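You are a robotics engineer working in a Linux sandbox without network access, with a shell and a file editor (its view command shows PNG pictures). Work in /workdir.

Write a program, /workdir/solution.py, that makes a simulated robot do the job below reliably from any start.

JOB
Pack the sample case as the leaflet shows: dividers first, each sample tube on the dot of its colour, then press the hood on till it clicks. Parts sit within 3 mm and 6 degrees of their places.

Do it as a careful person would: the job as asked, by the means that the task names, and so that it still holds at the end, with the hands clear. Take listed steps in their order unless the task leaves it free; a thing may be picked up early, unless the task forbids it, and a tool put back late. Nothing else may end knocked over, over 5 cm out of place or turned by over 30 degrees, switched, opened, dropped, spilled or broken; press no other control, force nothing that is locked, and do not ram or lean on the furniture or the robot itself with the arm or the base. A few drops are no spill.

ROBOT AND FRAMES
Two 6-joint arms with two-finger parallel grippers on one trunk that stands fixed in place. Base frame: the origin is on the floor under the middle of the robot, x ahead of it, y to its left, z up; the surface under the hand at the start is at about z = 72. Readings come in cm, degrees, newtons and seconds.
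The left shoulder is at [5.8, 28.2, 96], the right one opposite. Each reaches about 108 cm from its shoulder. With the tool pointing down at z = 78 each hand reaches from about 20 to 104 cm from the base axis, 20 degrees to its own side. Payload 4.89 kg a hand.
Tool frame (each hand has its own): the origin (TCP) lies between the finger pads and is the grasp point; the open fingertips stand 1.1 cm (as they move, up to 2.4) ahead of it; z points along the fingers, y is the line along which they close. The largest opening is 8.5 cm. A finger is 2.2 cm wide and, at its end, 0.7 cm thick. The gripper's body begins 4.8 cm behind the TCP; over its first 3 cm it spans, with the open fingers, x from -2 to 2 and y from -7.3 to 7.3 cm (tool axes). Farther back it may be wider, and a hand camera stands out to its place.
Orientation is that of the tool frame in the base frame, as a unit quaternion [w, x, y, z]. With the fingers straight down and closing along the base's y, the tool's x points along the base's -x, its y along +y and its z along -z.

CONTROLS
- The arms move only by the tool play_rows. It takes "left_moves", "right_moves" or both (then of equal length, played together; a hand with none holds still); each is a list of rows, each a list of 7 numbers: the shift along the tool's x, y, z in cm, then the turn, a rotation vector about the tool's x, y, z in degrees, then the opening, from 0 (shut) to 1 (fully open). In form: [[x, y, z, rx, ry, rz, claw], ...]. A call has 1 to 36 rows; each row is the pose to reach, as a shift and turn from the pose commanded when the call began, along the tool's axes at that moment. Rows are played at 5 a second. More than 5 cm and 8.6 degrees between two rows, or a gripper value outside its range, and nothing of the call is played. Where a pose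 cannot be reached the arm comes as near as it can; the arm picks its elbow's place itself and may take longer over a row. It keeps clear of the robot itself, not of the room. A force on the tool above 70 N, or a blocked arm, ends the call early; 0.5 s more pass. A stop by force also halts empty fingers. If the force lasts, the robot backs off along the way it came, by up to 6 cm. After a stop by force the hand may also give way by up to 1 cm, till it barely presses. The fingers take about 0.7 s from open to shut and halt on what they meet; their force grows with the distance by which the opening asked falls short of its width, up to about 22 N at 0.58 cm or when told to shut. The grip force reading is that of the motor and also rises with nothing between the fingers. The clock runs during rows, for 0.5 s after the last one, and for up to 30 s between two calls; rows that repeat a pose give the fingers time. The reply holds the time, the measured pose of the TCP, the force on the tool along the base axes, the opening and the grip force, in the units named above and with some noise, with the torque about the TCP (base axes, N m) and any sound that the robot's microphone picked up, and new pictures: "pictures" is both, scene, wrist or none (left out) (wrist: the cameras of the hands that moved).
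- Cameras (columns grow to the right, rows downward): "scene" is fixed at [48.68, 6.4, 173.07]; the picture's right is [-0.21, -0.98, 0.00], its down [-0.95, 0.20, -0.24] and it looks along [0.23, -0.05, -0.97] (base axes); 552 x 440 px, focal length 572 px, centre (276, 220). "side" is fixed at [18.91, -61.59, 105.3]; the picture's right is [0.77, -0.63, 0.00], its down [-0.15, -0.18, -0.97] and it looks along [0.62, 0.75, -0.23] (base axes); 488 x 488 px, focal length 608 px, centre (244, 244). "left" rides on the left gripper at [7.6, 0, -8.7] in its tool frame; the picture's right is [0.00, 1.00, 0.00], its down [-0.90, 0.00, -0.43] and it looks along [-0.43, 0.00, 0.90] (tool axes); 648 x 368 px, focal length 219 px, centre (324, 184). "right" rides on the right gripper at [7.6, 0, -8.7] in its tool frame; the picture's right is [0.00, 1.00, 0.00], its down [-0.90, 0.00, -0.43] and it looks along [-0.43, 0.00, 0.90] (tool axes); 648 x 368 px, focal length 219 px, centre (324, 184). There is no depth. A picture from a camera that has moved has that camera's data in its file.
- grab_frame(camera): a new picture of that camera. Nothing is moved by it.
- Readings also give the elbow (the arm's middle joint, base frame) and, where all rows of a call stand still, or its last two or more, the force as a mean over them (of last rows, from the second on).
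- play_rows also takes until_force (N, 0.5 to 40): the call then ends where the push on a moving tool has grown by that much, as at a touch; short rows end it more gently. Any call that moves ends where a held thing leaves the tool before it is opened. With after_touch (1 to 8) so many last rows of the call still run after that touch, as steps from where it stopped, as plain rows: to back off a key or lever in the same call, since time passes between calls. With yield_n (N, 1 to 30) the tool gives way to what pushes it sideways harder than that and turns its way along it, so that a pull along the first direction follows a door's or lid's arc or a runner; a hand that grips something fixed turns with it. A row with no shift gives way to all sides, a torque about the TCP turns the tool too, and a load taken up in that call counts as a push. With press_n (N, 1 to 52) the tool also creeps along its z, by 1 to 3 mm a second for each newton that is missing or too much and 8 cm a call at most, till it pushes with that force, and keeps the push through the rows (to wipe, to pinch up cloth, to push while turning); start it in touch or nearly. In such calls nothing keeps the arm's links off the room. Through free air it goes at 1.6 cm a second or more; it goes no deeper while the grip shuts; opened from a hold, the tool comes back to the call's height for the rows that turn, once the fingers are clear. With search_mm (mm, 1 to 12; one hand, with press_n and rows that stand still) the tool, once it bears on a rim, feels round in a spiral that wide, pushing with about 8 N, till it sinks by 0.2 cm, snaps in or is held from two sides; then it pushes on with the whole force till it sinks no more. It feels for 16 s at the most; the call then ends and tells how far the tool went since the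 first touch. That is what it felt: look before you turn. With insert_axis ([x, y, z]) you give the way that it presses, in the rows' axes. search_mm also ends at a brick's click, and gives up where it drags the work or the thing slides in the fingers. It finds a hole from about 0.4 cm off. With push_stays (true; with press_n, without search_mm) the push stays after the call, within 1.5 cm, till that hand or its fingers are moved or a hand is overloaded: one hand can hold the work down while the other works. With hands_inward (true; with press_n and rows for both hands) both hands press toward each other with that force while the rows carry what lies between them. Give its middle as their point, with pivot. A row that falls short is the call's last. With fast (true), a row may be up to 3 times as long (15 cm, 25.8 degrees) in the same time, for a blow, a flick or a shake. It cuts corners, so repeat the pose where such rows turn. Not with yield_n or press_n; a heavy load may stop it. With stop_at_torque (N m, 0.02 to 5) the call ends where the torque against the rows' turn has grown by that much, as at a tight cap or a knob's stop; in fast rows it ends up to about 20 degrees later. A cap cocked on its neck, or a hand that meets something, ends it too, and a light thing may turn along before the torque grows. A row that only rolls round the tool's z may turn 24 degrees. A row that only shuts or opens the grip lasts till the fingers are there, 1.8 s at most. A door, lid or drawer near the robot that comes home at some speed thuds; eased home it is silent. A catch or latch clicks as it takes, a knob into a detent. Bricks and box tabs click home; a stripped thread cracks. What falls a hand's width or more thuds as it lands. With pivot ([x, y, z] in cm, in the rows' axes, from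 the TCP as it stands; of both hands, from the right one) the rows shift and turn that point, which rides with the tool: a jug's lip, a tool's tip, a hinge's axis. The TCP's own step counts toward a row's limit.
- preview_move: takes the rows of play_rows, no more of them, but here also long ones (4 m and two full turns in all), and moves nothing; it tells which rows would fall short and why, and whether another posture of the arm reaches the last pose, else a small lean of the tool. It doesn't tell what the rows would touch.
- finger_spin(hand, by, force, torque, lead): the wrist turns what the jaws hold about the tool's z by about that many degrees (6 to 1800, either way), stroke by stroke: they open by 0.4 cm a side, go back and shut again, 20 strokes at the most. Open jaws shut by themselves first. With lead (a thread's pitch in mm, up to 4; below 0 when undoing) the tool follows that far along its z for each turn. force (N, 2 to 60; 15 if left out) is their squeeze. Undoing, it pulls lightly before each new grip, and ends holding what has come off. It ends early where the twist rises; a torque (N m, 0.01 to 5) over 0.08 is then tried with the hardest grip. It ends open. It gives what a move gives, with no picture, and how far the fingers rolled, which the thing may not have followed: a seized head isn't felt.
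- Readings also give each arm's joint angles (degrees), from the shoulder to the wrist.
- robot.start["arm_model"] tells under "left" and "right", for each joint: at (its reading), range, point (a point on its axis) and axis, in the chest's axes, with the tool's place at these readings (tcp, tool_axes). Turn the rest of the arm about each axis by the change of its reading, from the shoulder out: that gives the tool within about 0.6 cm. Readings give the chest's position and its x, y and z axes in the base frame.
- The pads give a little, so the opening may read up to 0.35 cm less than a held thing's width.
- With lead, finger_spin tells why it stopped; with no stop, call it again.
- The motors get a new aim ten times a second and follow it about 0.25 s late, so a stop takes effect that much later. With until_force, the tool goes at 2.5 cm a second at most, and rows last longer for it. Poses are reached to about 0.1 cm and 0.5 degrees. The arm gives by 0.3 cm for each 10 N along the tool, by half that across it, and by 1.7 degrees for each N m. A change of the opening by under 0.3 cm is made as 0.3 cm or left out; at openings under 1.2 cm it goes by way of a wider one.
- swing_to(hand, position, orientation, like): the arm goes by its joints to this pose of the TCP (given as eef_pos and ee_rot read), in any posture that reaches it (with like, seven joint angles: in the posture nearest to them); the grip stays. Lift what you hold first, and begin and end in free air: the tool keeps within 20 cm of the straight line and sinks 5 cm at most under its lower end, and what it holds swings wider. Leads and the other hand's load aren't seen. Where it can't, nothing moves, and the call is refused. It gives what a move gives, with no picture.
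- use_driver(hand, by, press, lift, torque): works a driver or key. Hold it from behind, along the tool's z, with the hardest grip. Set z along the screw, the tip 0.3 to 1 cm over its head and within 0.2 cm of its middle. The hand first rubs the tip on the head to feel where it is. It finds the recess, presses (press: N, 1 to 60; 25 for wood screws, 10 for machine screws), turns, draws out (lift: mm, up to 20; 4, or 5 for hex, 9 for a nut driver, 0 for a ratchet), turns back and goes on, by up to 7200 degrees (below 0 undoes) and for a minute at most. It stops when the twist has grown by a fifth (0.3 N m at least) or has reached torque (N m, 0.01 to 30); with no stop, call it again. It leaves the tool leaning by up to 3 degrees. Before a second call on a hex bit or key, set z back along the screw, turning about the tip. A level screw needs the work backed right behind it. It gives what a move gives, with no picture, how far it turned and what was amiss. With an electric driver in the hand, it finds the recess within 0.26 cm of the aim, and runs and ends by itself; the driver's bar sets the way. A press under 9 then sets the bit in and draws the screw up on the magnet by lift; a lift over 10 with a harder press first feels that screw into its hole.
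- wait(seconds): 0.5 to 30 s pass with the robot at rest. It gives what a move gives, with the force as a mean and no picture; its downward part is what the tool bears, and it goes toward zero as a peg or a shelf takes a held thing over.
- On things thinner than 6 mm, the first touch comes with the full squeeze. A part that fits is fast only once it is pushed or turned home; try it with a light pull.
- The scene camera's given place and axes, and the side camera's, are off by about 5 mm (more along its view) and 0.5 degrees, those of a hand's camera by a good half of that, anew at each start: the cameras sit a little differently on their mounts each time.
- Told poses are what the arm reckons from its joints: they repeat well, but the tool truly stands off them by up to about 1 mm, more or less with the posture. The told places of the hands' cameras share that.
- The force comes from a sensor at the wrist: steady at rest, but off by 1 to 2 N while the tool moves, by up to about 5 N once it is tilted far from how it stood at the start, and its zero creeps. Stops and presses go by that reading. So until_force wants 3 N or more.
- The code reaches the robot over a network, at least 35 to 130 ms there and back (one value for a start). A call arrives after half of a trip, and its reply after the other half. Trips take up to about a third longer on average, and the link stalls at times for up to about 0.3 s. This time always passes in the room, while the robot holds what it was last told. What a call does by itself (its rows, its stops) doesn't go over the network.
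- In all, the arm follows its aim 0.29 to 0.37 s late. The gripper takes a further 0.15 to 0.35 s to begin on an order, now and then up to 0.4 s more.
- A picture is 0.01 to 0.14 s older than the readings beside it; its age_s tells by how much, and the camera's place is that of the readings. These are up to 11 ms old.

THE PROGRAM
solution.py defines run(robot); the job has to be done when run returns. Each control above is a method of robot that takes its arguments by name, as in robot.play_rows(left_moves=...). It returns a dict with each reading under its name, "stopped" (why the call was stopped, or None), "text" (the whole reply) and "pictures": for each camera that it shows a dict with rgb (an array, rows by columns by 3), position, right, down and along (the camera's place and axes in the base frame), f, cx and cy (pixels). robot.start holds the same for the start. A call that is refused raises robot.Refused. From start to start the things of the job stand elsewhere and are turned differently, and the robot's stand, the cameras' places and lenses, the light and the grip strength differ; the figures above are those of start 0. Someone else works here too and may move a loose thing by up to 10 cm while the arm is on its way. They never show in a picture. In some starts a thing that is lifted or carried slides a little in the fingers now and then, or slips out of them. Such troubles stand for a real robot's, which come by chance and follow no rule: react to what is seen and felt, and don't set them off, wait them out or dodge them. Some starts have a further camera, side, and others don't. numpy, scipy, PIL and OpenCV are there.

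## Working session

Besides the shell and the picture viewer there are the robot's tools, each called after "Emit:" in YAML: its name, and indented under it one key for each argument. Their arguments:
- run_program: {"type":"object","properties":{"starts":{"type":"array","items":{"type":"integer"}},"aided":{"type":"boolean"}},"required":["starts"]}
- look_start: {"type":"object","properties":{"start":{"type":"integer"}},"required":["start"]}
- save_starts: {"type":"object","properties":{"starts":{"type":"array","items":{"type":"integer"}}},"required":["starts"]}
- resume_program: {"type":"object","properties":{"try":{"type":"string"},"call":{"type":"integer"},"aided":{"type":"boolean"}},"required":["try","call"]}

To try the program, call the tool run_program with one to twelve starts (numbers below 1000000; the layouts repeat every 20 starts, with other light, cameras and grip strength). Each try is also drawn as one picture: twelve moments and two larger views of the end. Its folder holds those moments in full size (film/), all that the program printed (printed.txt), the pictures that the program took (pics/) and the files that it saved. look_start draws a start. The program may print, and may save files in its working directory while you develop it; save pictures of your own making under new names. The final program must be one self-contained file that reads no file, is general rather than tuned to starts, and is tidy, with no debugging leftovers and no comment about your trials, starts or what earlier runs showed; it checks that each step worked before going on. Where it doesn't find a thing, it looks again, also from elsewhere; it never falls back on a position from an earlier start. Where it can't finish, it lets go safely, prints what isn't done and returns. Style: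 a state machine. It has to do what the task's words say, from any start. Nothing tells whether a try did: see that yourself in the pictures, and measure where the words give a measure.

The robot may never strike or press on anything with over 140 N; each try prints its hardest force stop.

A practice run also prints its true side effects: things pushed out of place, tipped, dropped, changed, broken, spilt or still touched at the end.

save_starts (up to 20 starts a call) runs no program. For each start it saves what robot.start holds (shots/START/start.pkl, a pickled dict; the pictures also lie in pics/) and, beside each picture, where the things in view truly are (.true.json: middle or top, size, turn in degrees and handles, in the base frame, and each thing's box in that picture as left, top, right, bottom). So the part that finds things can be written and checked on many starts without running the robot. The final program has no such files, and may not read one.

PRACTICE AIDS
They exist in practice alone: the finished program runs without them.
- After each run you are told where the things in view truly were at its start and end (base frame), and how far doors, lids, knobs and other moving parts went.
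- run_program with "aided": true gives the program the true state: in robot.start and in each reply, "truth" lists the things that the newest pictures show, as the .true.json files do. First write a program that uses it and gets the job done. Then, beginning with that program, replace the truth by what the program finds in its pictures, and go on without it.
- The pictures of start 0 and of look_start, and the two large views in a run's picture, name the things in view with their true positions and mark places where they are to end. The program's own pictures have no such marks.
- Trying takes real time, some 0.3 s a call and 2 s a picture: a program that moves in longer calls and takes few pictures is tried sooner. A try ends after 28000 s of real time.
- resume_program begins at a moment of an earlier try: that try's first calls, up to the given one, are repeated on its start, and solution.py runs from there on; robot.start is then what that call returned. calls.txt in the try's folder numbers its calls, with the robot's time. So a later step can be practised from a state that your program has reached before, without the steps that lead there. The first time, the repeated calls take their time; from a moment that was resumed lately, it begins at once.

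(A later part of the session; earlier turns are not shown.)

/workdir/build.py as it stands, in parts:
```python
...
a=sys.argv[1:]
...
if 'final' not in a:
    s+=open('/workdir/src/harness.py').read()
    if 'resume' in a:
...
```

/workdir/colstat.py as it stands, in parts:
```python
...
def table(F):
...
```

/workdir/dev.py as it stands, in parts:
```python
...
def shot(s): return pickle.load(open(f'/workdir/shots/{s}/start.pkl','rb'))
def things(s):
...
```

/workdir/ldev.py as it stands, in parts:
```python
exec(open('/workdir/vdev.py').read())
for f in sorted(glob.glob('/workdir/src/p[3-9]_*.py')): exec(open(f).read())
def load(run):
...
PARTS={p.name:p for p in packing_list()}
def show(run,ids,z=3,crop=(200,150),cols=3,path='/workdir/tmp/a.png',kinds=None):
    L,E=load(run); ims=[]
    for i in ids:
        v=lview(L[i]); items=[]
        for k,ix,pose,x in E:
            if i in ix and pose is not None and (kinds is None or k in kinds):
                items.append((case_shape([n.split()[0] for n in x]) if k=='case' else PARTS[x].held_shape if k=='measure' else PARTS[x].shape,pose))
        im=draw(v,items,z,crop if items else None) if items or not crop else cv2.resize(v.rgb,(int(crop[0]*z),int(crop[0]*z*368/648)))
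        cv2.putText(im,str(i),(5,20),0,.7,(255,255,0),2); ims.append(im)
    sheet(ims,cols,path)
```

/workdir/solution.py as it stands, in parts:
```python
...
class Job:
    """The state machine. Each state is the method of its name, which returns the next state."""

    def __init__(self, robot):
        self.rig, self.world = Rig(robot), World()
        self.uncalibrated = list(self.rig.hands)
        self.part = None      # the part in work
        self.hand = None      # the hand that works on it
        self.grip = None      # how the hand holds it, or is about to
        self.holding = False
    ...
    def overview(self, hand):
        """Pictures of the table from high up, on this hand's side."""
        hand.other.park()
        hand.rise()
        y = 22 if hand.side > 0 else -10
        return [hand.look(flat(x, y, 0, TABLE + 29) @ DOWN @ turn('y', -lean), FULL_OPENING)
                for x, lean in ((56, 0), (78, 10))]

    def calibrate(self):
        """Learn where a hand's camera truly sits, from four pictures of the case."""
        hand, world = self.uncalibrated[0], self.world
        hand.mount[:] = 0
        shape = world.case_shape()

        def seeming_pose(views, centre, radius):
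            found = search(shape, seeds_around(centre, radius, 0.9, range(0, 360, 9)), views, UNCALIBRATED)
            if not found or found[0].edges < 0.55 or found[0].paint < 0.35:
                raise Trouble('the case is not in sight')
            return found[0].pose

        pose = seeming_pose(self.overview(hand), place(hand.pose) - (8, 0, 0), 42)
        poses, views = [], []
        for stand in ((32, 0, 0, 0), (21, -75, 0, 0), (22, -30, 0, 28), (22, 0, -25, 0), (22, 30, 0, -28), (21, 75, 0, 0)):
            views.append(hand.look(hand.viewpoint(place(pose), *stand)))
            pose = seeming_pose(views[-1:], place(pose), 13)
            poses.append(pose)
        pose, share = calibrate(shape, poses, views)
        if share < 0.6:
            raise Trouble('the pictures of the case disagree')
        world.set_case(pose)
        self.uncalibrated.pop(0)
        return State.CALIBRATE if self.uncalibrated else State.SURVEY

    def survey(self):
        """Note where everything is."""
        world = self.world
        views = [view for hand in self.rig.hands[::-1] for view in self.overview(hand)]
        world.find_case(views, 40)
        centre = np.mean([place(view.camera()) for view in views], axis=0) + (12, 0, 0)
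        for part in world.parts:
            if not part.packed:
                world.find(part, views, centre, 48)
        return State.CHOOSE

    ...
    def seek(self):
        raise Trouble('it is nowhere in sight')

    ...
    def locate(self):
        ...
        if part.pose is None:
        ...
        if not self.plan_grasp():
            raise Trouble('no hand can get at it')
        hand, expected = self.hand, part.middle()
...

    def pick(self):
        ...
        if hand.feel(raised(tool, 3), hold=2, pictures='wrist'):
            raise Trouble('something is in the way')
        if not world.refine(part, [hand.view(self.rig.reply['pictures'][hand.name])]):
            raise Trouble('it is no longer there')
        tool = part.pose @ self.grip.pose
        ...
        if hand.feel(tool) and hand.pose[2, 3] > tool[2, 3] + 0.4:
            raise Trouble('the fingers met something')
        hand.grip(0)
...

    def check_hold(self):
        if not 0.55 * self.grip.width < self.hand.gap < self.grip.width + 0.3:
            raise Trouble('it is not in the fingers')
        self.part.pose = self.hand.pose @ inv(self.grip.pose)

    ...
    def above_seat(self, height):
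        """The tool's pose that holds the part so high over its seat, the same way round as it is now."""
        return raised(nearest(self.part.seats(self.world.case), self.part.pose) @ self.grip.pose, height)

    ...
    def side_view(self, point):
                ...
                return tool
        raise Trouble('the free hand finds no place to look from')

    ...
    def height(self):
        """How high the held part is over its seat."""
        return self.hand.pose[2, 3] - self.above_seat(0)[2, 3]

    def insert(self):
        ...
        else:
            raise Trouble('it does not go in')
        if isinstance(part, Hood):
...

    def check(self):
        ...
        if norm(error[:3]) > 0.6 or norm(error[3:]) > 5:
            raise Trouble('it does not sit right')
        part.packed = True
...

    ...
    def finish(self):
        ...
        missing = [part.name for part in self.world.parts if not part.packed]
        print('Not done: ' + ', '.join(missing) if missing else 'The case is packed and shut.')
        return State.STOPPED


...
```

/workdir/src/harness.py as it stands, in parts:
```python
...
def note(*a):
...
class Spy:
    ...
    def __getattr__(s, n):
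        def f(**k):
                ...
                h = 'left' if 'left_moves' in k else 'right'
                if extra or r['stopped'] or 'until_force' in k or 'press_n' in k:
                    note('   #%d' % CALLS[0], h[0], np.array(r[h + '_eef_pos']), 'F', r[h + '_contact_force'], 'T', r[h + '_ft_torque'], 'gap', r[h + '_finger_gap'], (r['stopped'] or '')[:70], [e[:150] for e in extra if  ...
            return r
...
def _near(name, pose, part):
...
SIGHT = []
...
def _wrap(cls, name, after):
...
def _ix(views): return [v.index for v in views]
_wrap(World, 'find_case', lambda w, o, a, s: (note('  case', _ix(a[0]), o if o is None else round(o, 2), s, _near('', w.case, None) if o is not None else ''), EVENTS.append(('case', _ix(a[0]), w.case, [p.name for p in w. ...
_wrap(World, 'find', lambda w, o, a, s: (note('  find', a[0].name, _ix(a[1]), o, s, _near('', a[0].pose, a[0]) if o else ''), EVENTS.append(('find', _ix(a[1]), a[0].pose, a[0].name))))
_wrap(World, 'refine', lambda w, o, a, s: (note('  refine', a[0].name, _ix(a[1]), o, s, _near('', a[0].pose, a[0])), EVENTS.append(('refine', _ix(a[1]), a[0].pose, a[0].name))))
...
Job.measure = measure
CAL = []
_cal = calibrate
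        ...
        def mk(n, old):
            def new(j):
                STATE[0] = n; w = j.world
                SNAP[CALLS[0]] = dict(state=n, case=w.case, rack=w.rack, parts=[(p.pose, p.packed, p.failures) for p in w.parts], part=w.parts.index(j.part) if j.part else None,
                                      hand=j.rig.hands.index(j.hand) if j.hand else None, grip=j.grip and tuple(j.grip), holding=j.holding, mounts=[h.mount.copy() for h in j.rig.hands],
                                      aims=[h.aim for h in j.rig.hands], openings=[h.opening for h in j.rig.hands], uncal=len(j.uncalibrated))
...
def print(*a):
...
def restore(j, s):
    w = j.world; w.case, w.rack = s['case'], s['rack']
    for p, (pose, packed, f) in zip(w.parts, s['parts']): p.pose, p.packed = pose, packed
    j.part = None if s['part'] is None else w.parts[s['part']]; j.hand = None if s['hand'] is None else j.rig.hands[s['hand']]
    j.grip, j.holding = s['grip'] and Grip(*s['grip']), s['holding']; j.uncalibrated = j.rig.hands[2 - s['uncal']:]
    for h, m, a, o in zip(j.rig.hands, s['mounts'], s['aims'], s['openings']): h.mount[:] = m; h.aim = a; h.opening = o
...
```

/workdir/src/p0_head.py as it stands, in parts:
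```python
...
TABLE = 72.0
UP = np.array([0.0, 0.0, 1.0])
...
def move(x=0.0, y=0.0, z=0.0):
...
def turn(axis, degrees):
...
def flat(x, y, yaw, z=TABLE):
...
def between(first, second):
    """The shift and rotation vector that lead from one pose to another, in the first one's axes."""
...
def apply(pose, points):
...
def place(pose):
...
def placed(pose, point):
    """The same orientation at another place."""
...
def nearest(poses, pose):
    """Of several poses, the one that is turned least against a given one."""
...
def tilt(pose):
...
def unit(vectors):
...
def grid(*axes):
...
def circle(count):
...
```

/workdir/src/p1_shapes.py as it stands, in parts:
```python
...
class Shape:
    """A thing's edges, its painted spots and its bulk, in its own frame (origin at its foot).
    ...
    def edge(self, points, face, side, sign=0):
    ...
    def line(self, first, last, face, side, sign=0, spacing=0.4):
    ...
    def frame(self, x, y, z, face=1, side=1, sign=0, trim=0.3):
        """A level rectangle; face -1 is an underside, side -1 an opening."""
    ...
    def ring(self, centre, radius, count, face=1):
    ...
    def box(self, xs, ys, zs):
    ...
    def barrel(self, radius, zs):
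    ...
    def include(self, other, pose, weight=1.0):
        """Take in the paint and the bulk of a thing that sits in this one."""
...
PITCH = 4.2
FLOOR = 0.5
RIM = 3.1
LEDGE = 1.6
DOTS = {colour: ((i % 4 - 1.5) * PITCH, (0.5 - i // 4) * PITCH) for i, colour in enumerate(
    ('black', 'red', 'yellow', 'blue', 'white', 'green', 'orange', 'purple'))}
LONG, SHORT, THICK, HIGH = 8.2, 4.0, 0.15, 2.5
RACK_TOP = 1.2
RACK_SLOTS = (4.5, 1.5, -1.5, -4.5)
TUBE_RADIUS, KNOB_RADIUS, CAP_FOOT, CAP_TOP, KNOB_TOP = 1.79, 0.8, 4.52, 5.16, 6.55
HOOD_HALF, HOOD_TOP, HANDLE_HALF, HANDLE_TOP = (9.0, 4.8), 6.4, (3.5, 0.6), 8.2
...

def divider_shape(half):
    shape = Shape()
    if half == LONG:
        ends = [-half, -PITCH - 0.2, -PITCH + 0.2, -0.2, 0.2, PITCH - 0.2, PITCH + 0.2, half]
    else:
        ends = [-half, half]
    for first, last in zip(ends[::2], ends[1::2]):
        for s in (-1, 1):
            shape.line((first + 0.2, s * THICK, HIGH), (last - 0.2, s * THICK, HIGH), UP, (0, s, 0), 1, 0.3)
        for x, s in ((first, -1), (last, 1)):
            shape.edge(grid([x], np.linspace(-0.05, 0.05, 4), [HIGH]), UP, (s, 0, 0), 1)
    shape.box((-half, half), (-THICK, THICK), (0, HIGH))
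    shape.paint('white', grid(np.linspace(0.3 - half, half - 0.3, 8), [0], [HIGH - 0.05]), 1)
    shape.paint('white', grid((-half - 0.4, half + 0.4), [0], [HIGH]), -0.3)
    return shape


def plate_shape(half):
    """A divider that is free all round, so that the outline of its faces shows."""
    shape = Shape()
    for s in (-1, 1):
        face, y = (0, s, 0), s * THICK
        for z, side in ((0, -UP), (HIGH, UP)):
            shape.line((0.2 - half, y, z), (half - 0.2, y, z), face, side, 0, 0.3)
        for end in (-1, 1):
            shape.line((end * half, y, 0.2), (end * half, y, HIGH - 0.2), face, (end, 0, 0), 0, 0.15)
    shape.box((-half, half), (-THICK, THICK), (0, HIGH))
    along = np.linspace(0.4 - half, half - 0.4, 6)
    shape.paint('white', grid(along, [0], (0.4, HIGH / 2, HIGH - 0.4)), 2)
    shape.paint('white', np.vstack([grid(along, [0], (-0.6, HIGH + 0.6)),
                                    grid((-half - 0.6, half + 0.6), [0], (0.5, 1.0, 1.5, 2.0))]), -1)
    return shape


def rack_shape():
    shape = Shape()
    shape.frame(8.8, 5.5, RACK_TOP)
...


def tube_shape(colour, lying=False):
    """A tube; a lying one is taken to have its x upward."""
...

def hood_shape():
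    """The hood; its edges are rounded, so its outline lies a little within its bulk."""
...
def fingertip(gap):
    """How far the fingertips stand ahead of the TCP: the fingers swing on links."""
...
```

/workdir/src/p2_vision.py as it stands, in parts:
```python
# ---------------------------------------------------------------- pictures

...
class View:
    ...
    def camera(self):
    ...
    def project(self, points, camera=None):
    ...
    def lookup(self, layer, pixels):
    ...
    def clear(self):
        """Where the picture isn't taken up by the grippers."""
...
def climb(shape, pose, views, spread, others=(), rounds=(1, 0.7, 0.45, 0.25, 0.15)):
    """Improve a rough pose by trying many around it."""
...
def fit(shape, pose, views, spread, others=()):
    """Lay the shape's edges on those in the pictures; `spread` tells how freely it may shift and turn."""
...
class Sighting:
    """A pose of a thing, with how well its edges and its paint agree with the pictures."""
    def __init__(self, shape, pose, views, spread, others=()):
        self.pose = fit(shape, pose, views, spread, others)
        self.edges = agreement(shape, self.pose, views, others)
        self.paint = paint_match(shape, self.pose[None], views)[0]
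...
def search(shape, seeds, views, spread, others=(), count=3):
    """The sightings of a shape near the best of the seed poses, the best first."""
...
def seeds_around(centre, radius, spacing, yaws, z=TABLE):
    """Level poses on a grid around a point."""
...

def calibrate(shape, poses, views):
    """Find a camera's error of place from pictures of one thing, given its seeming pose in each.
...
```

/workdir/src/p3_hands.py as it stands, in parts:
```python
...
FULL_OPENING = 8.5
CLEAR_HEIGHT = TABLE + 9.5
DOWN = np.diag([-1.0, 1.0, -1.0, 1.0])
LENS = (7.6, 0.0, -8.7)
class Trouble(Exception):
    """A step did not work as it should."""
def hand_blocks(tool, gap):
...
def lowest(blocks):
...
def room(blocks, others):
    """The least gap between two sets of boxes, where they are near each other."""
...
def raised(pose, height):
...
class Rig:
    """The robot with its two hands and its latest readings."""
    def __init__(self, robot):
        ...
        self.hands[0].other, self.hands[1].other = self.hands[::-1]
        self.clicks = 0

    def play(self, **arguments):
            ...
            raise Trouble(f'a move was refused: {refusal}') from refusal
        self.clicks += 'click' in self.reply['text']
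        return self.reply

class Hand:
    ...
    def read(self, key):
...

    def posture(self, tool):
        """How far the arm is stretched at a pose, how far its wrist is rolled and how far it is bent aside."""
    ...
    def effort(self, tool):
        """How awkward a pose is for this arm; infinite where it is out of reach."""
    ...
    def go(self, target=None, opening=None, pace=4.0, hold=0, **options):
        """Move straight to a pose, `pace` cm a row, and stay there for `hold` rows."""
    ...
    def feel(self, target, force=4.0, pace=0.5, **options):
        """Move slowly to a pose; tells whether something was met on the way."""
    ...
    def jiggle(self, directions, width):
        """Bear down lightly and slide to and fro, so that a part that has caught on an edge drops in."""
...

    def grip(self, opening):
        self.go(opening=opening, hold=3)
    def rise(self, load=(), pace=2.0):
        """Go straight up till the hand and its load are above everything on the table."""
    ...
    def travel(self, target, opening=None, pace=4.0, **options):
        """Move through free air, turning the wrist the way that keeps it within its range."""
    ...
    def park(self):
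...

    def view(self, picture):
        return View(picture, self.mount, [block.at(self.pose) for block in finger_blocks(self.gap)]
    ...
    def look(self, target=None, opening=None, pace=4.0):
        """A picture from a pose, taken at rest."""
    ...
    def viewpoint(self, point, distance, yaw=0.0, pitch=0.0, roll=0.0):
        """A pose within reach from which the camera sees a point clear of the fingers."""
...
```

View /workdir/tmp/a.png

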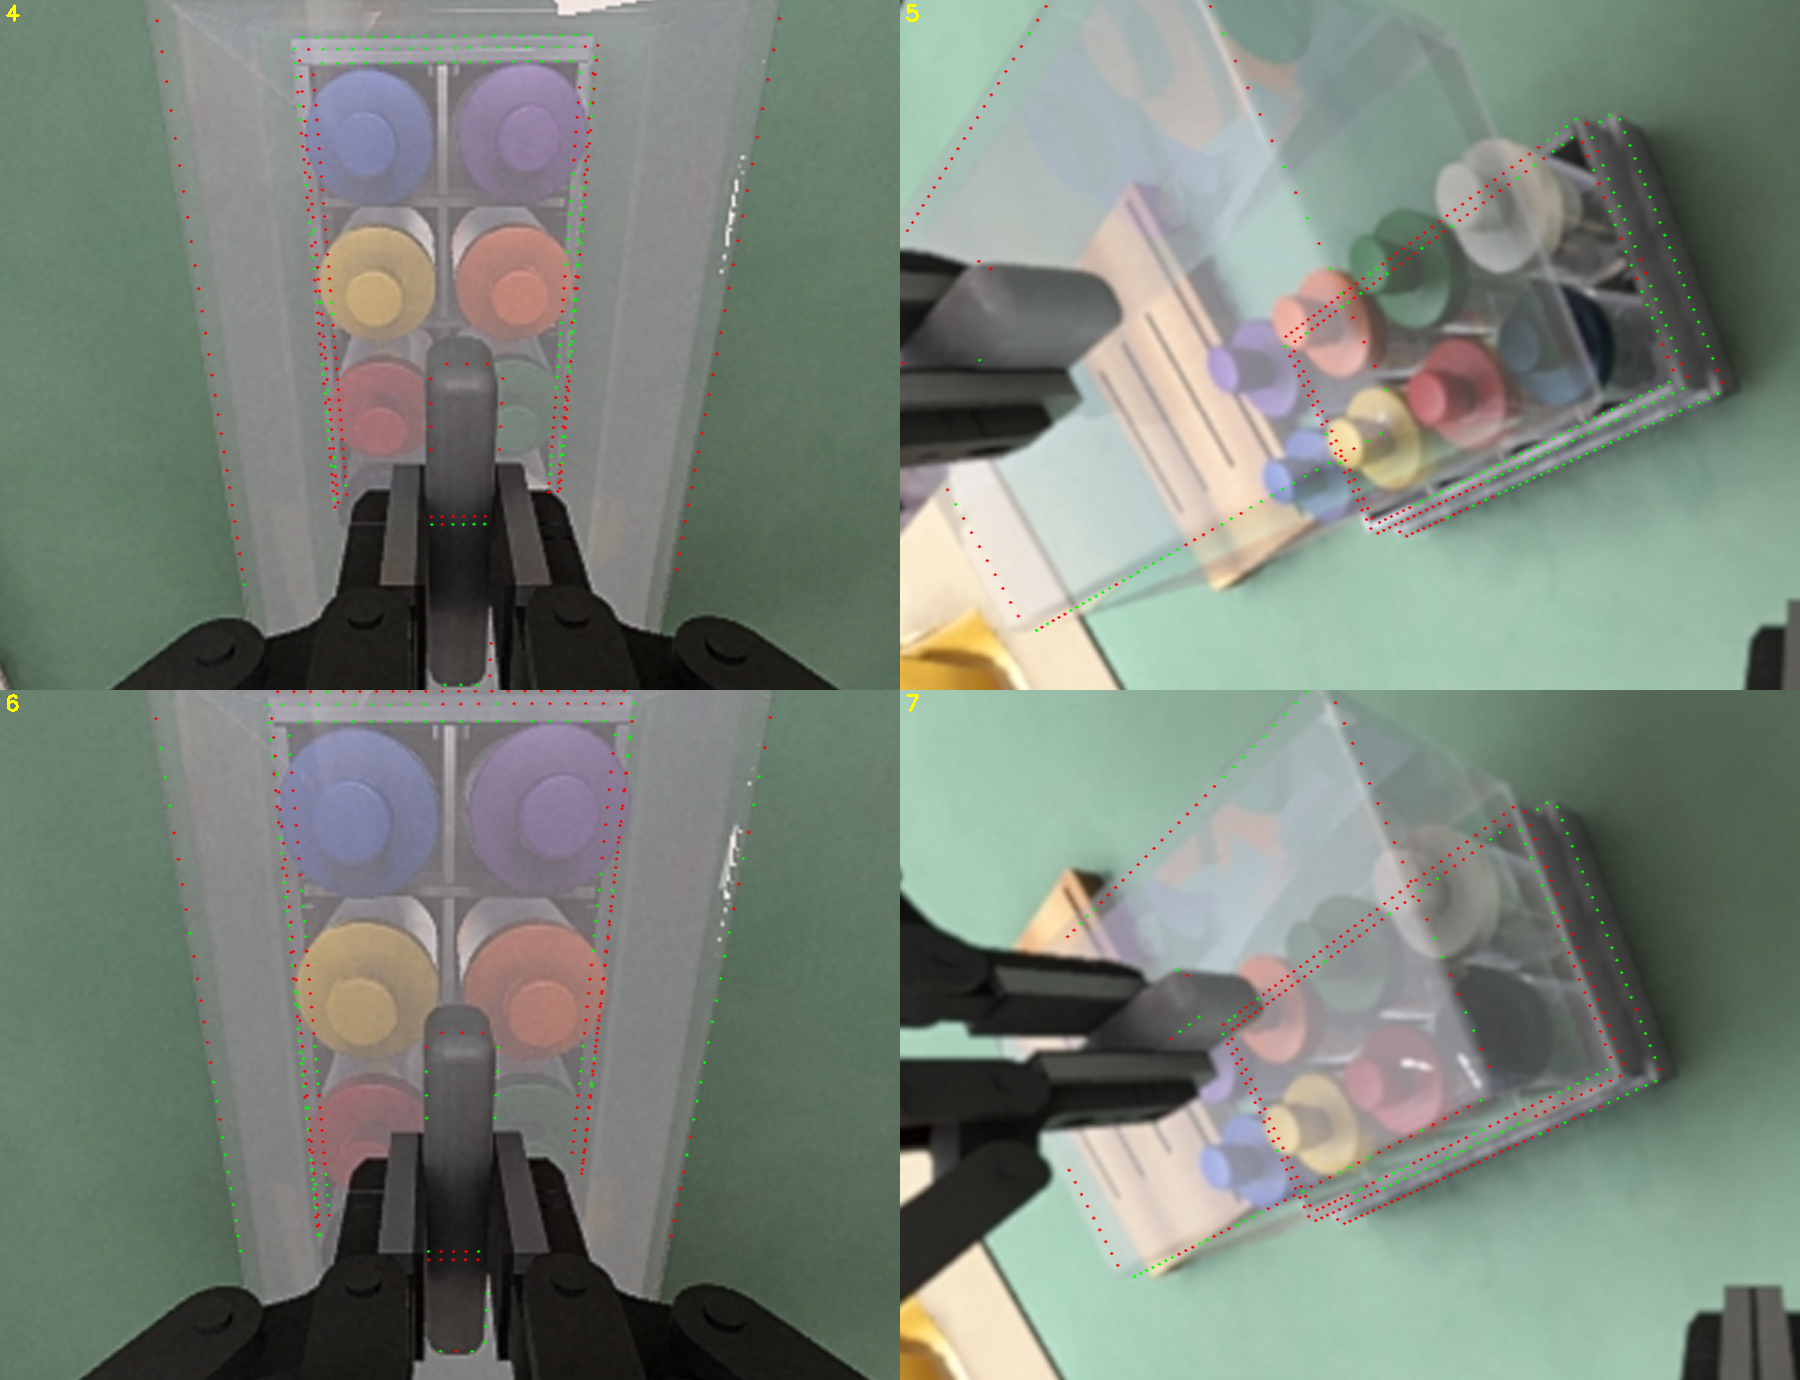

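```bash
cd /workdir && mkdir -p old && cp -r src old/src_ctx4a && python - <<'E'
# ---------- shapes
p='src/p1_shapes.py'; s=open(p).read()
old=s[s.index("def divider_shape(half):"):s.index("def rack_shape():")]
new='''def divider_shape(half):
    """A divider that stands in a slot, so that only its top can be relied on."""
    shape = Shape()
    ends = [-half, *(x + s * NOTCH for x in CROSSINGS for s in (-1, 1) if half == LONG), half]
    for first, last in zip(ends[::2], ends[1::2]):
        for s in (-1, 1):
            shape.line((first + 0.2, s * THICK, HIGH), (last - 0.2, s * THICK, HIGH), UP, (0, s, 0), 1, 0.3)
        for x, s in ((first, -1), (last, 1)):
            shape.edge(grid([x], np.linspace(-0.05, 0.05, 4), [HIGH]), UP, (s, 0, 0), 1)
    shape.box((-half, half), (-THICK, THICK), (0, HIGH))
    shape.paint('white', grid(np.linspace(0.3 - half, half - 0.3, 8), [0], [HIGH - 0.05]), 1)
    shape.paint('white', grid((-half - 0.4, half + 0.4), [0], [HIGH]), -0.3)
    return shape


def plate_shape(half):
    """A divider that is free all round. The long one is notched at its top, a short one at its foot."""
    shape = Shape()
    shape.edges = divider_shape(half).edges * ([1] * 9 + [0])
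    notches, zs = (CROSSINGS, (1.45, 2.3)) if half == LONG else ([0], (0.2, 1.05))
    for s in (-1, 1):
        face, y = (0, s, 0), s * THICK
        shape.line((0.2 - half, y, 0), (half - 0.2, y, 0), face, -UP, 0, 0.3)
        for end in (-1, 1):
            shape.line((end * half, y, 0.2), (end * half, y, HIGH - 0.2), face, (end, 0, 0), 0, 0.15)
            for x in notches:
                shape.line((x - end * NOTCH, y, zs[0]), (x - end * NOTCH, y, zs[1]), face, (end, 0, 0), 0, 0.15)
    shape.box((-half, half), (-THICK, THICK), (0, HIGH))
    along = np.linspace(0.4 - half, half - 0.4, 6)
    shape.paint('white', grid(along, [0], (0.4, HIGH / 2, HIGH - 0.4)), 2)
    shape.paint('white', np.vstack([grid(along, [0], (-0.6, HIGH + 0.6)),
                                    grid((-half - 0.6, half + 0.6), [0], (0.5, 1.0, 1.5, 2.0))]), -1)
    return shape


'''
s=s.replace(old,new)
s=s.replace("LONG, SHORT, THICK, HIGH = 8.2, 4.0, 0.15, 2.5\n","LONG, SHORT, THICK, HIGH, NOTCH = 8.2, 4.0, 0.15, 2.5, 0.2\nCROSSINGS = (-PITCH, 0, PITCH)\n")
old=s[s.index("def tube_shape("):s.index("def hood_shape():")]
new='''def tube_shape(colour, upright):
    shape = Shape()
    shape.ring(0 * UP, TUBE_RADIUS, 24, face=-1)
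    shape.ring(CAP_FOOT * UP, TUBE_RADIUS, 36, face=-1)
    shape.ring(CAP_TOP * UP, TUBE_RADIUS, 36)
    shape.ring(KNOB_TOP * UP, KNOB_RADIUS, 20)
    shape.flanks = [(TUBE_RADIUS, 0.4, CAP_TOP - 0.1), (KNOB_RADIUS, CAP_TOP + 0.2, KNOB_TOP - 0.15)]
    shape.barrel(TUBE_RADIUS, (0, CAP_TOP))
    shape.barrel(KNOB_RADIUS, (CAP_TOP, KNOB_TOP))
    shape.paint(colour, np.vstack([circle(10) * 1.45 + (0, 0, 4.85), circle(4) * 0.45 + (0, 0, 6.1)]), 1)
    if upright:
        shape.paint(colour, circle(12) * 2.4 + (0, 0, 5.0), -0.7)
    else:
        beside = [circle(8) * 2.7 + (0, 0, 4.85), circle(6) * 1.5 + (0, 0, 7.3), circle(6) * 1.2 + (0, 0, 2.2)]
        shape.paint(colour, np.vstack(beside), -0.7)
    return shape


'''
s=s.replace(old,new)
open(p,'w').write(s)

# ---------- vision
p='src/p2_vision.py'; s=open(p).read()
s=s.replace("        self.pose = fit(shape, pose, views, spread, others)\n","        self.shape, self.pose = shape, fit(shape, pose, views, spread, others)\n")
s=s.replace('''def calibrate(shape, poses, views):''','''def painted_points(paint, views, centre, radius, count=900):
    """The points over the table, around a centre, that have a paint in all the pictures."""
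    spots = seeds_around(centre, radius, 0.5, [0])[:, :3, 3]
    points = np.vstack([spots + height * UP for height in np.arange(0.15, 12, 0.6)])
    match, seen = 0, 0
    for view in views:
        pixels = view.project(points)
        match = match + view.lookup(cv2.GaussianBlur(view.paint(paint), (0, 0), 1.5), pixels)
        seen = seen + view.lookup(view.clear, pixels)
    scores = match / np.maximum(seen + 0.3, 2.3)
    best = np.argsort(-scores)[:count]
    return points[best[scores[best] >= 0.55 * scores.max()]]


def calibrate(shape, poses, views):''')
open(p,'w').write(s)

# ---------- hands
p='src/p3_hands.py'; s=open(p).read()
s=s.replace("        self.clicks = 0\n","        self.clicked = False\n")
s=s.replace("        self.clicks += 'click' in self.reply['text']\n","        self.clicked |= any(sound in self.reply['text'] for sound in ('snap', 'click'))\n")
s=s.replace('''    def grip(self, opening):''','''    def push(self, force):
        self.go(hold=7, press_n=force, insert_axis=(-self.aim[2, :3]).tolist())

    def grip(self, opening):''')
open(p,'w').write(s)
E
cat > src/p4_parts.py <<'E'
# ---------------------------------------------------------------- parts

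LEVEL = np.array([0.5, 0.5, 0, 0, 0, 4.0])
UNCALIBRATED = np.array([0.5, 0.5, 0.6, 0.7, 0.7, 4.0])


class Grip(NamedTuple):
    """A way to hold a part, in the part's frame."""
    pose: np.ndarray      # of the tool
    away: np.ndarray      # the direction that the hand comes from
    width: float          # between the pads
    opening: float        # to come with
    cost: float
    final: bool           # whether the part can go into the case like this

    @classmethod
    def at(cls, spot, lean, width, opening, cost=0.0, final=True):
        """Down the spot's z with the fingertips at its origin, closing along its y and leaning about that line."""
        slope = np.sin(np.radians(lean))
        tips = spot @ move(-1.2 * slope, 0, 1.1 * abs(slope)) @ DOWN @ turn('y', lean)
        pose = tips @ move(z=-fingertip(width))
        return cls(pose, spot[:3, 2] if abs(lean) < 40 else -pose[:3, 2], width, opening, cost, final)

    def tool(self, pose, distance=0.0):
        """The tool's pose for a part at a pose, while it is still some way off."""
        return pose @ move(*distance * self.away) @ self.pose

    def slide(self):
        """How freely the part can shift and turn between the pads, in its own axes."""
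        closing = abs(self.pose[:3, 1]) > 0.7
        return np.r_[np.where(closing, 0.06, 0.25), np.where(closing, 2.5, 0.7)]


class Part:
    """A thing to pack. `seat` is its place in the case's frame, `pose` where it was last seen.

    It has one shape for when it stands as it should, and one for when it is held or has fallen.
    """

    def __init__(self, name, seat, standing, loose):
        self.name, self.seat = name, seat
        self.shape, self.standing, self.loose = standing, standing, loose
        self.pose = None
        self.packed = self.inspected = False
        self.misses = []    # where it seemed to be, but wasn't at a closer look

    def seats(self, case):
        """The poses in which the part is rightly in the case."""
        return [case @ self.seat @ turn('z', yaw) for yaw in self.twins]

    def sits_in(self, case):
        error = between(nearest(self.seats(case), self.pose), self.pose)
        return norm(error[:3]) < 0.35 and norm(error[3:] * (1, 1, self.play[5] > 0)) < 5

    def middle(self, pose=None):
        return apply(self.pose if pose is None else pose, self.height / 2 * UP)

    def convinces(self, sighting):
        return sighting.edges > self.least[0] and sighting.paint > self.least[1]

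    def blocks(self):
        return [] if self.pose is None else [block.at(self.pose) for block in self.shape.blocks]

    def lookalikes(self, pose):
        """The poses that are easily taken for this one."""
        return [pose]


class Divider(Part):
    height, twins = HIGH, (0, 180)
    entry = hover = RIM - FLOOR
    slack, least = 0.25, (0.6, 0.15)
    play = np.array([0.3, 0.15, 0.25, 3, 3, 2])
    tumble = np.array([0.5, 0.4, 0.4, 12, 5, 5])
    paint, heart = 'white', (0, 0, HIGH / 2)

    def __init__(self, name, half, seat):
        super().__init__(name, seat, divider_shape(half), plate_shape(half))
        self.half = half

    def attitudes(self):
        return [turn('xyz', angles) for angles in grid(range(-60, 91, 30), range(-24, 25, 12), range(0, 180, 9))]

    def lookalikes(self, pose):
        return [pose, pose @ move(z=HIGH) @ turn('x', 180)]

    def grips(self):
        """By its faces, beside where another one will cross it. One that lies flat, by its edges or its ends."""
        offset, aside = (0.0, (4.6, 6.8)) if self.half == LONG else (2.05, (1.4, 2.9))
        grips = [Grip.at(move(offset, 0, 1.0), lean, 2 * THICK, 1.8) for lean in (0, -12, 12, -24, 24)]
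        face = move(0, -THICK, HIGH / 2) @ turn('x', -90)
        for yaw in (0, 180):
            grips += [Grip.at(move(x) @ face @ turn('z', yaw), 0, HIGH, 3.4, 20, False) for x in (*aside, *-np.array(aside))]
            grips += [Grip.at(move(x, 0, 1.5) @ turn('y', 180) @ turn('z', yaw), lean, 2 * THICK, 1.8, 20, False)
                      for x in aside for lean in (-35, 35)]
            if self.half == SHORT:
                grips += [Grip.at(face @ turn('z', yaw + 90), 0, 2 * SHORT, FULL_OPENING, 24, False)]
        return grips


class Tube(Part):
    height, twins = KNOB_TOP, range(0, 360, 15)
    entry, hover = RIM - FLOOR, KNOB_TOP
    slack, least = 0.4, (0.5, 0.35)
    play = np.array([0.4, 0.4, 0.2, 1.5, 1.5, 0])
    tumble = np.array([0.5, 0.5, 0.4, 7, 7, 0])
    heart = (0, 0, 5.3)

    def __init__(self, colour):
        super().__init__(f'{colour} tube', move(*DOTS[colour], FLOOR), tube_shape(colour, True), tube_shape(colour, False))
        self.paint = colour

    def attitudes(self):
        return [turn('yz', (slope, yaw)) for slope in range(0, 181, 15)
                for yaw in np.linspace(0, 360, 1 + int(24 * np.sin(np.radians(slope))), endpoint=False)]

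    def grips(self):
        """By its knob, slantwise if it lies; by its body where the knob can't be got at."""
        knob, body = move(z=CAP_TOP + 0.2), move(-0.7, 0, 2.3) @ turn('y', 90)
        grips = [Grip.at(knob, lean, 2 * KNOB_RADIUS, 3.4, (lean / 30) ** 2)
                 for lean in (0, -8, -16, -24, -32, -45, -55, -65)]
        return grips + [Grip.at(body @ turn('z', yaw), lean, 2 * TUBE_RADIUS, 5.0, 20, False)
                        for yaw in (0, 180) for lean in (-35, 0, 35)]


class Hood(Part):
    height, twins = HANDLE_TOP, (0, 180)
    entry, hover = RIM - LEDGE, FLOOR + KNOB_TOP - LEDGE
    slack, least = 0.55, (0.5, -1)
    play = np.array([0.5, 0.5, 0.1, 0.3, 0.3, 3])
    tumble = np.array([0.6, 0.6, 0.6, 6, 5, 5])
    paint, heart = 'grey', (0, 0, 7.4)

    def __init__(self):
        super().__init__('hood', move(z=LEDGE), hood_shape(), hood_shape())

    def attitudes(self):
        return [turn('xyz', angles) for angles in grid(range(-36, 37, 12), range(-20, 21, 10), range(0, 180, 10))]

    def grips(self):
        """The handle is taken by its sides; by its ends only where the arm must lean that way to reach it."""
        spot = move(z=HOOD_TOP + 0.2)
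        return ([Grip.at(spot, lean, 2 * HANDLE_HALF[1], 4.0) for lean in range(-30, 31, 10)]
                + [Grip.at(spot @ turn('z', 90), lean, 2 * HANDLE_HALF[0], 8.4, 5.0) for lean in range(-32, 1, 8)])


def packing_list():
    """The parts in the leaflet's order."""
    parts = [Divider('long divider', LONG, move(z=FLOOR))]
    parts += [Divider(f'{name} short divider', SHORT, flat(x, 0, 90, FLOOR))
              for name, x in zip(('first', 'second', 'third'), CROSSINGS)]
    parts += [Tube(colour) for colour in ('black', 'red', 'yellow', 'blue', 'purple', 'orange', 'green', 'white')]
    return parts + [Hood()]


E
cat > src/p5_world.py <<'E'
# ---------------------------------------------------------------- the table as last seen

class World:
    """Where the case, the rack and the parts are, kept up to date from pictures."""

    def __init__(self):
        self.parts = packing_list()
        self.hood = self.parts[-1]
        self.case = self.rack = None
        self.rack_shape = rack_shape()

    def case_shape(self):
        packed = [part for part in self.parts[:-1] if part.packed]
        shape = case_shape([part.paint for part in packed if isinstance(part, Tube)])
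        for part in packed:
            shape.include(part.shape, part.seat, 1.0 if isinstance(part, Tube) else 0.01)
        return shape

    def blocks(self, without=None, case=True, rack=True, glass=True):
        """The bulk of all that is known on the table."""
        blocks = []
        if case and self.case is not None:
            blocks += [block.at(self.case) for block in case_shape().blocks]
        if rack and self.rack is not None:
            blocks += [block.at(self.rack) for block in self.rack_shape.blocks]
        for part in self.parts:
            if part is not without and (case or not part.packed) and (glass or part is not self.hood):
                blocks += part.blocks()
        return blocks

    def clearance(self, tool, opening, part):
        """How much room a hand has from the table and from all on it but the part."""
        blocks = hand_blocks(tool, opening)
        return min(room(blocks, self.blocks(part)), lowest(blocks) - TABLE)

    def find_case(self, views, radius=14):
        """Update the case's pose; gives how far it has moved, or None if it isn't seen."""
        shape, others = self.case_shape(), self.blocks(case=False, glass=False)
        found = []
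        if self.case is not None:
            same = Sighting(shape, self.case, views, 0.4 * LEVEL, others)
            veiled = self.hood.pose is not None and self.in_case(self.hood.middle(), 3)
            if same.edges > 0.7 and same.paint > 0.45 or veiled and same.edges > 0.42:
                return self.set_case(same.pose)
            found.append(same)
        centre = place(views[0].camera() if self.case is None else self.case)
        found += search(shape, seeds_around(centre, radius, 0.9, range(0, 360, 9)), views, LEVEL, others)
        best = max(found, key=lambda sighting: sighting.score, default=None)
        return self.set_case(best.pose) if best and best.edges > 0.5 and best.score > 0.85 else None

    def set_case(self, pose):
        moved = np.inf if self.case is None else norm(between(self.case, pose) * (1, 1, 1, 0, 0, 0.15))
        self.case = pose
        for part in self.parts:
            if part.packed:
                part.pose = pose @ part.seat
        return moved

    def align(self, views):
        """Take out what error is left in the cameras' places, so that all pictures agree on the case."""
        shape, others = self.case_shape(), self.blocks(case=False, glass=False)
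        for view in views:
            seen = fit(shape, self.case, [view], np.array([0.1, 0.1, 0.05, 0.1, 0.1, 0.1]), others)
            view.told = self.case @ inv(seen) @ view.told

    def in_case(self, points, margin=0.0):
        return (abs(apply(inv(self.case), points)[..., :2]) < np.add((9.05, 4.85), margin)).all(-1)

    def find_rack(self, views, centre, radius):
        """Update the rack's pose, and that of the dividers in it; tells whether it was seen."""
        shape, others = self.rack_shape, self.blocks(rack=False, glass=False)
        found = [] if self.rack is None else [Sighting(shape, self.rack, views, 0.5 * LEVEL, others)]
        if not found or found[0].edges < 0.7 or found[0].paint < 0.3:
            found += search(shape, seeds_around(centre, radius, 0.9, range(0, 180, 9)), views, LEVEL, count=2)
        best = max(found, key=lambda sighting: sighting.score, default=None)
        if best is None or best.edges < 0.45 or best.paint < 0.2:
            return False
        if self.rack is not None:
            best.pose = nearest([best.pose, best.pose @ turn('z', 180)], self.rack)
            for part in self.parts:
                if isinstance(part, Divider) and part.pose is not None and not part.packed:
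                    if (abs(apply(inv(self.rack), part.middle())) < (8.8, 5.5, 3)).all():
                        part.pose = best.pose @ inv(self.rack) @ part.pose
        self.rack = best.pose
        return True

    def find(self, part, views, centre, radius, fallen=True):
        """Look for a part around a point, standing and, if need be, fallen; tells whether it was seen."""
        def merit(sighting):
            misses = sum(norm(part.middle(sighting.pose) - miss) < 2 for miss in part.misses)
            return sighting.score + 0.1 * (sighting.shape is part.standing) - 0.25 * misses

        found = self.standing(part, views, centre, radius)
        if fallen and max(map(merit, found), default=0) < 1.6:
            found += self.fallen(part, views, centre, radius)
        best = max(filter(part.convinces, found), key=merit, default=None)
        if best:
            part.shape, part.pose = best.shape, best.pose
        return bool(best)

    def standing(self, part, views, centre, radius):
        if isinstance(part, Divider):
            return self.racked(part, views, centre, radius)
        others = self.blocks(part, glass=False)
        if isinstance(part, Tube):
            return search(part.standing, seeds_around(centre, radius, 0.6, [0]), views, part.play, others)
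        seeds = seeds_around(centre, radius, 0.8, range(0, 180, 9))
        found = search(part.standing, seeds[~self.in_case(seeds[:, :3, 3], 4)], views, part.play, others, count=6)
        return found + [Sighting(part.standing, self.case @ part.seat, views, part.play)]

    def racked(self, part, views, centre, radius):
        """The sightings of a divider in the rack's slots: outer ones first, as they are easier to get at."""
        if not self.find_rack(views, centre, radius + 5):
            return []
        taken = [other.middle() for other in self.parts
                 if isinstance(other, Divider) and other is not part and other.pose is not None]
        slots = [self.rack @ move(0, y, FLOOR) for y in sorted(RACK_SLOTS, key=abs, reverse=True)]
        slots = [slot for slot in slots if all(norm(part.middle(slot) - middle) > 1.5 for middle in taken)]
        shape, spread = part.standing, part.play * (1, 1, 0.3, 0.3, 0.3, 0.5)
        found = [Sighting(shape, climb(shape, slot, views, spread), views, part.play) for slot in slots]
        found = [sighting for sighting in found if part.convinces(sighting)]
        return [sighting for sighting in found if sighting.edges > max(other.edges for other in found) - 0.15][:1]

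    def fallen(self, part, views, centre, radius):
        """The sightings of a part in any attitude, around the points that have its paint."""
        points = painted_points(part.paint, views, centre, radius)
        attitudes = (np.array(part.attitudes()) @ move(*-np.array(part.heart))).astype(np.float32)
        corners = np.vstack([block.corners() for block in part.loose.blocks])
        depths = (attitudes[:, 2, :3] @ corners.T).min(1) + attitudes[:, 2, 3]
        i, j = np.nonzero(points[:, 2:] + depths > TABLE - 0.6)
        seeds = attitudes[j]
        seeds[:, :3, 3] += points[i]
        others = self.blocks(part, glass=False)
        found = search(part.loose, seeds, views, part.tumble, others, count=10) if len(seeds) else []
        return [Sighting(part.loose, pose, views, 0.5 * part.tumble, others)
                for sighting in found[:3] for pose in part.lookalikes(sighting.pose)]

    def refine(self, part, views):
        """Fit a part where it was last seen; tells whether it is still there."""
        sighting = Sighting(part.shape, part.pose, views, part.play, self.blocks(part, glass=False))
        if part.convinces(sighting):
            part.pose = sighting.pose
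        return part.convinces(sighting)

    def confirm(self, part, views):
        """Tells whether the pictures show a part in its seat."""
        part.shape, part.pose = part.standing, self.case @ part.seat
        return self.refine(part, views) and part.sits_in(self.case)


# ---------------------------------------------------------------- planning

class Plan(NamedTuple):
    cost: float
    hand: Hand = None
    grip: Grip = None
    pose: np.ndarray = None    # of the part


NO_PLAN = Plan(np.inf)


def cheapest(plans, *extras):
    """The best of some plans, with further costs that are worked out only where they can matter."""
    best = NO_PLAN
    for plan in sorted(plans, key=lambda plan: plan.cost):
        cost = plan.cost
        for extra in extras:
            if cost < best.cost:
                cost += extra(plan)
        if cost < best.cost:
            best = plan._replace(cost=cost)
    return best


def crowding(spare):
    return 10 * max(0.3 - spare, 0) if spare > -0.25 else np.inf


def plan_seat(world, part, hand, grip):
    """Which way round the part best goes into the case."""
    plans = [Plan(max(hand.effort(raised(seat @ grip.pose, height)) for height in (0, 9)), hand, grip, seat)
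             for seat in part.seats(world.case)]
    return cheapest(plans, lambda plan: crowding(world.clearance(plan.pose @ grip.pose, grip.width + 1.2, part)))


def plan_hand_over(world, part, giver, held):
    """Where one hand should offer the part, and how the other then takes it."""
    taker, plans = giver.other, []
    giving = hand_blocks(held.pose, held.opening)
    for yaw, grip in itertools.product(part.twins, part.grips()[:5]):
        grip = grip._replace(pose=turn('z', yaw) @ grip.pose)
        ways = np.array([-held.pose[:3, 2], -grip.pose[:3, 2]])
        if not -0.6 < ways[0] @ ways[1] < 0.6 or grip.pose[:3, 0] @ ways[0] > 0.3:
            continue
        up, across = unit(ways.sum(0)), unit(ways[0] - ways[1]) * giver.side
        upright = np.eye(4)
        upright[:3, :3] = np.cross(across, up), across, up
        for lean in (-20, 0, 20):
            pose = move(60, 0, TABLE + 20) @ turn('y', lean) @ upright
            plans.append(Plan(giver.effort(pose @ held.pose) + taker.effort(grip.tool(pose, 5)) + grip.cost, taker, grip, pose))
    return cheapest(plans, lambda plan: crowding(room(hand_blocks(plan.grip.pose, plan.grip.opening), giving) - 0.4),
                    lambda plan: plan_seat(world, part, taker, plan.grip).cost)


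def plan_grasp(world, part, hands):
    """The hand, the grip and the way round that are easiest at both ends and clear of other things."""
    plans, onward = [], {}
    for hand, yaw, grip in itertools.product(hands, part.twins, part.grips()):
        pose = part.pose @ turn('z', yaw)
        tool = pose @ grip.pose
        if 180 - tilt(tool) < 48:
            cost = max(hand.effort(tool), hand.effort(raised(tool, 9))) + ((180 - tilt(tool)) / 14) ** 2 + grip.cost
            plans.append(Plan(cost + 0.2 * (hand is not hands[0]), hand, grip, pose))

    def next_step(plan):
        key = plan.hand, plan.grip.pose.tobytes()
        if key not in onward:
            onward[key] = (plan_seat if plan.grip.final else plan_hand_over)(world, part, plan.hand, plan.grip).cost
        return onward[key]

    return cheapest(plans, lambda plan: crowding(world.clearance(plan.pose @ plan.grip.pose, plan.grip.opening, part)), next_step)


E
cat > src/p6_job.py <<'E'
# ---------------------------------------------------------------- the job

PATIENCE = 9


class State(Enum):
    CALIBRATE = auto()
    SURVEY = auto()
    CHOOSE = auto()
    LOCATE = auto()
    SEEK = auto()
    PICK = auto()
    HAND_OVER = auto()
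    CARRY = auto()
    INSERT = auto()
    CHECK = auto()
    INSPECT = auto()
    PRESS = auto()
    RECOVER = auto()
    GIVE_UP = auto()
    FINISH = auto()
    STOPPED = auto()


class Job:
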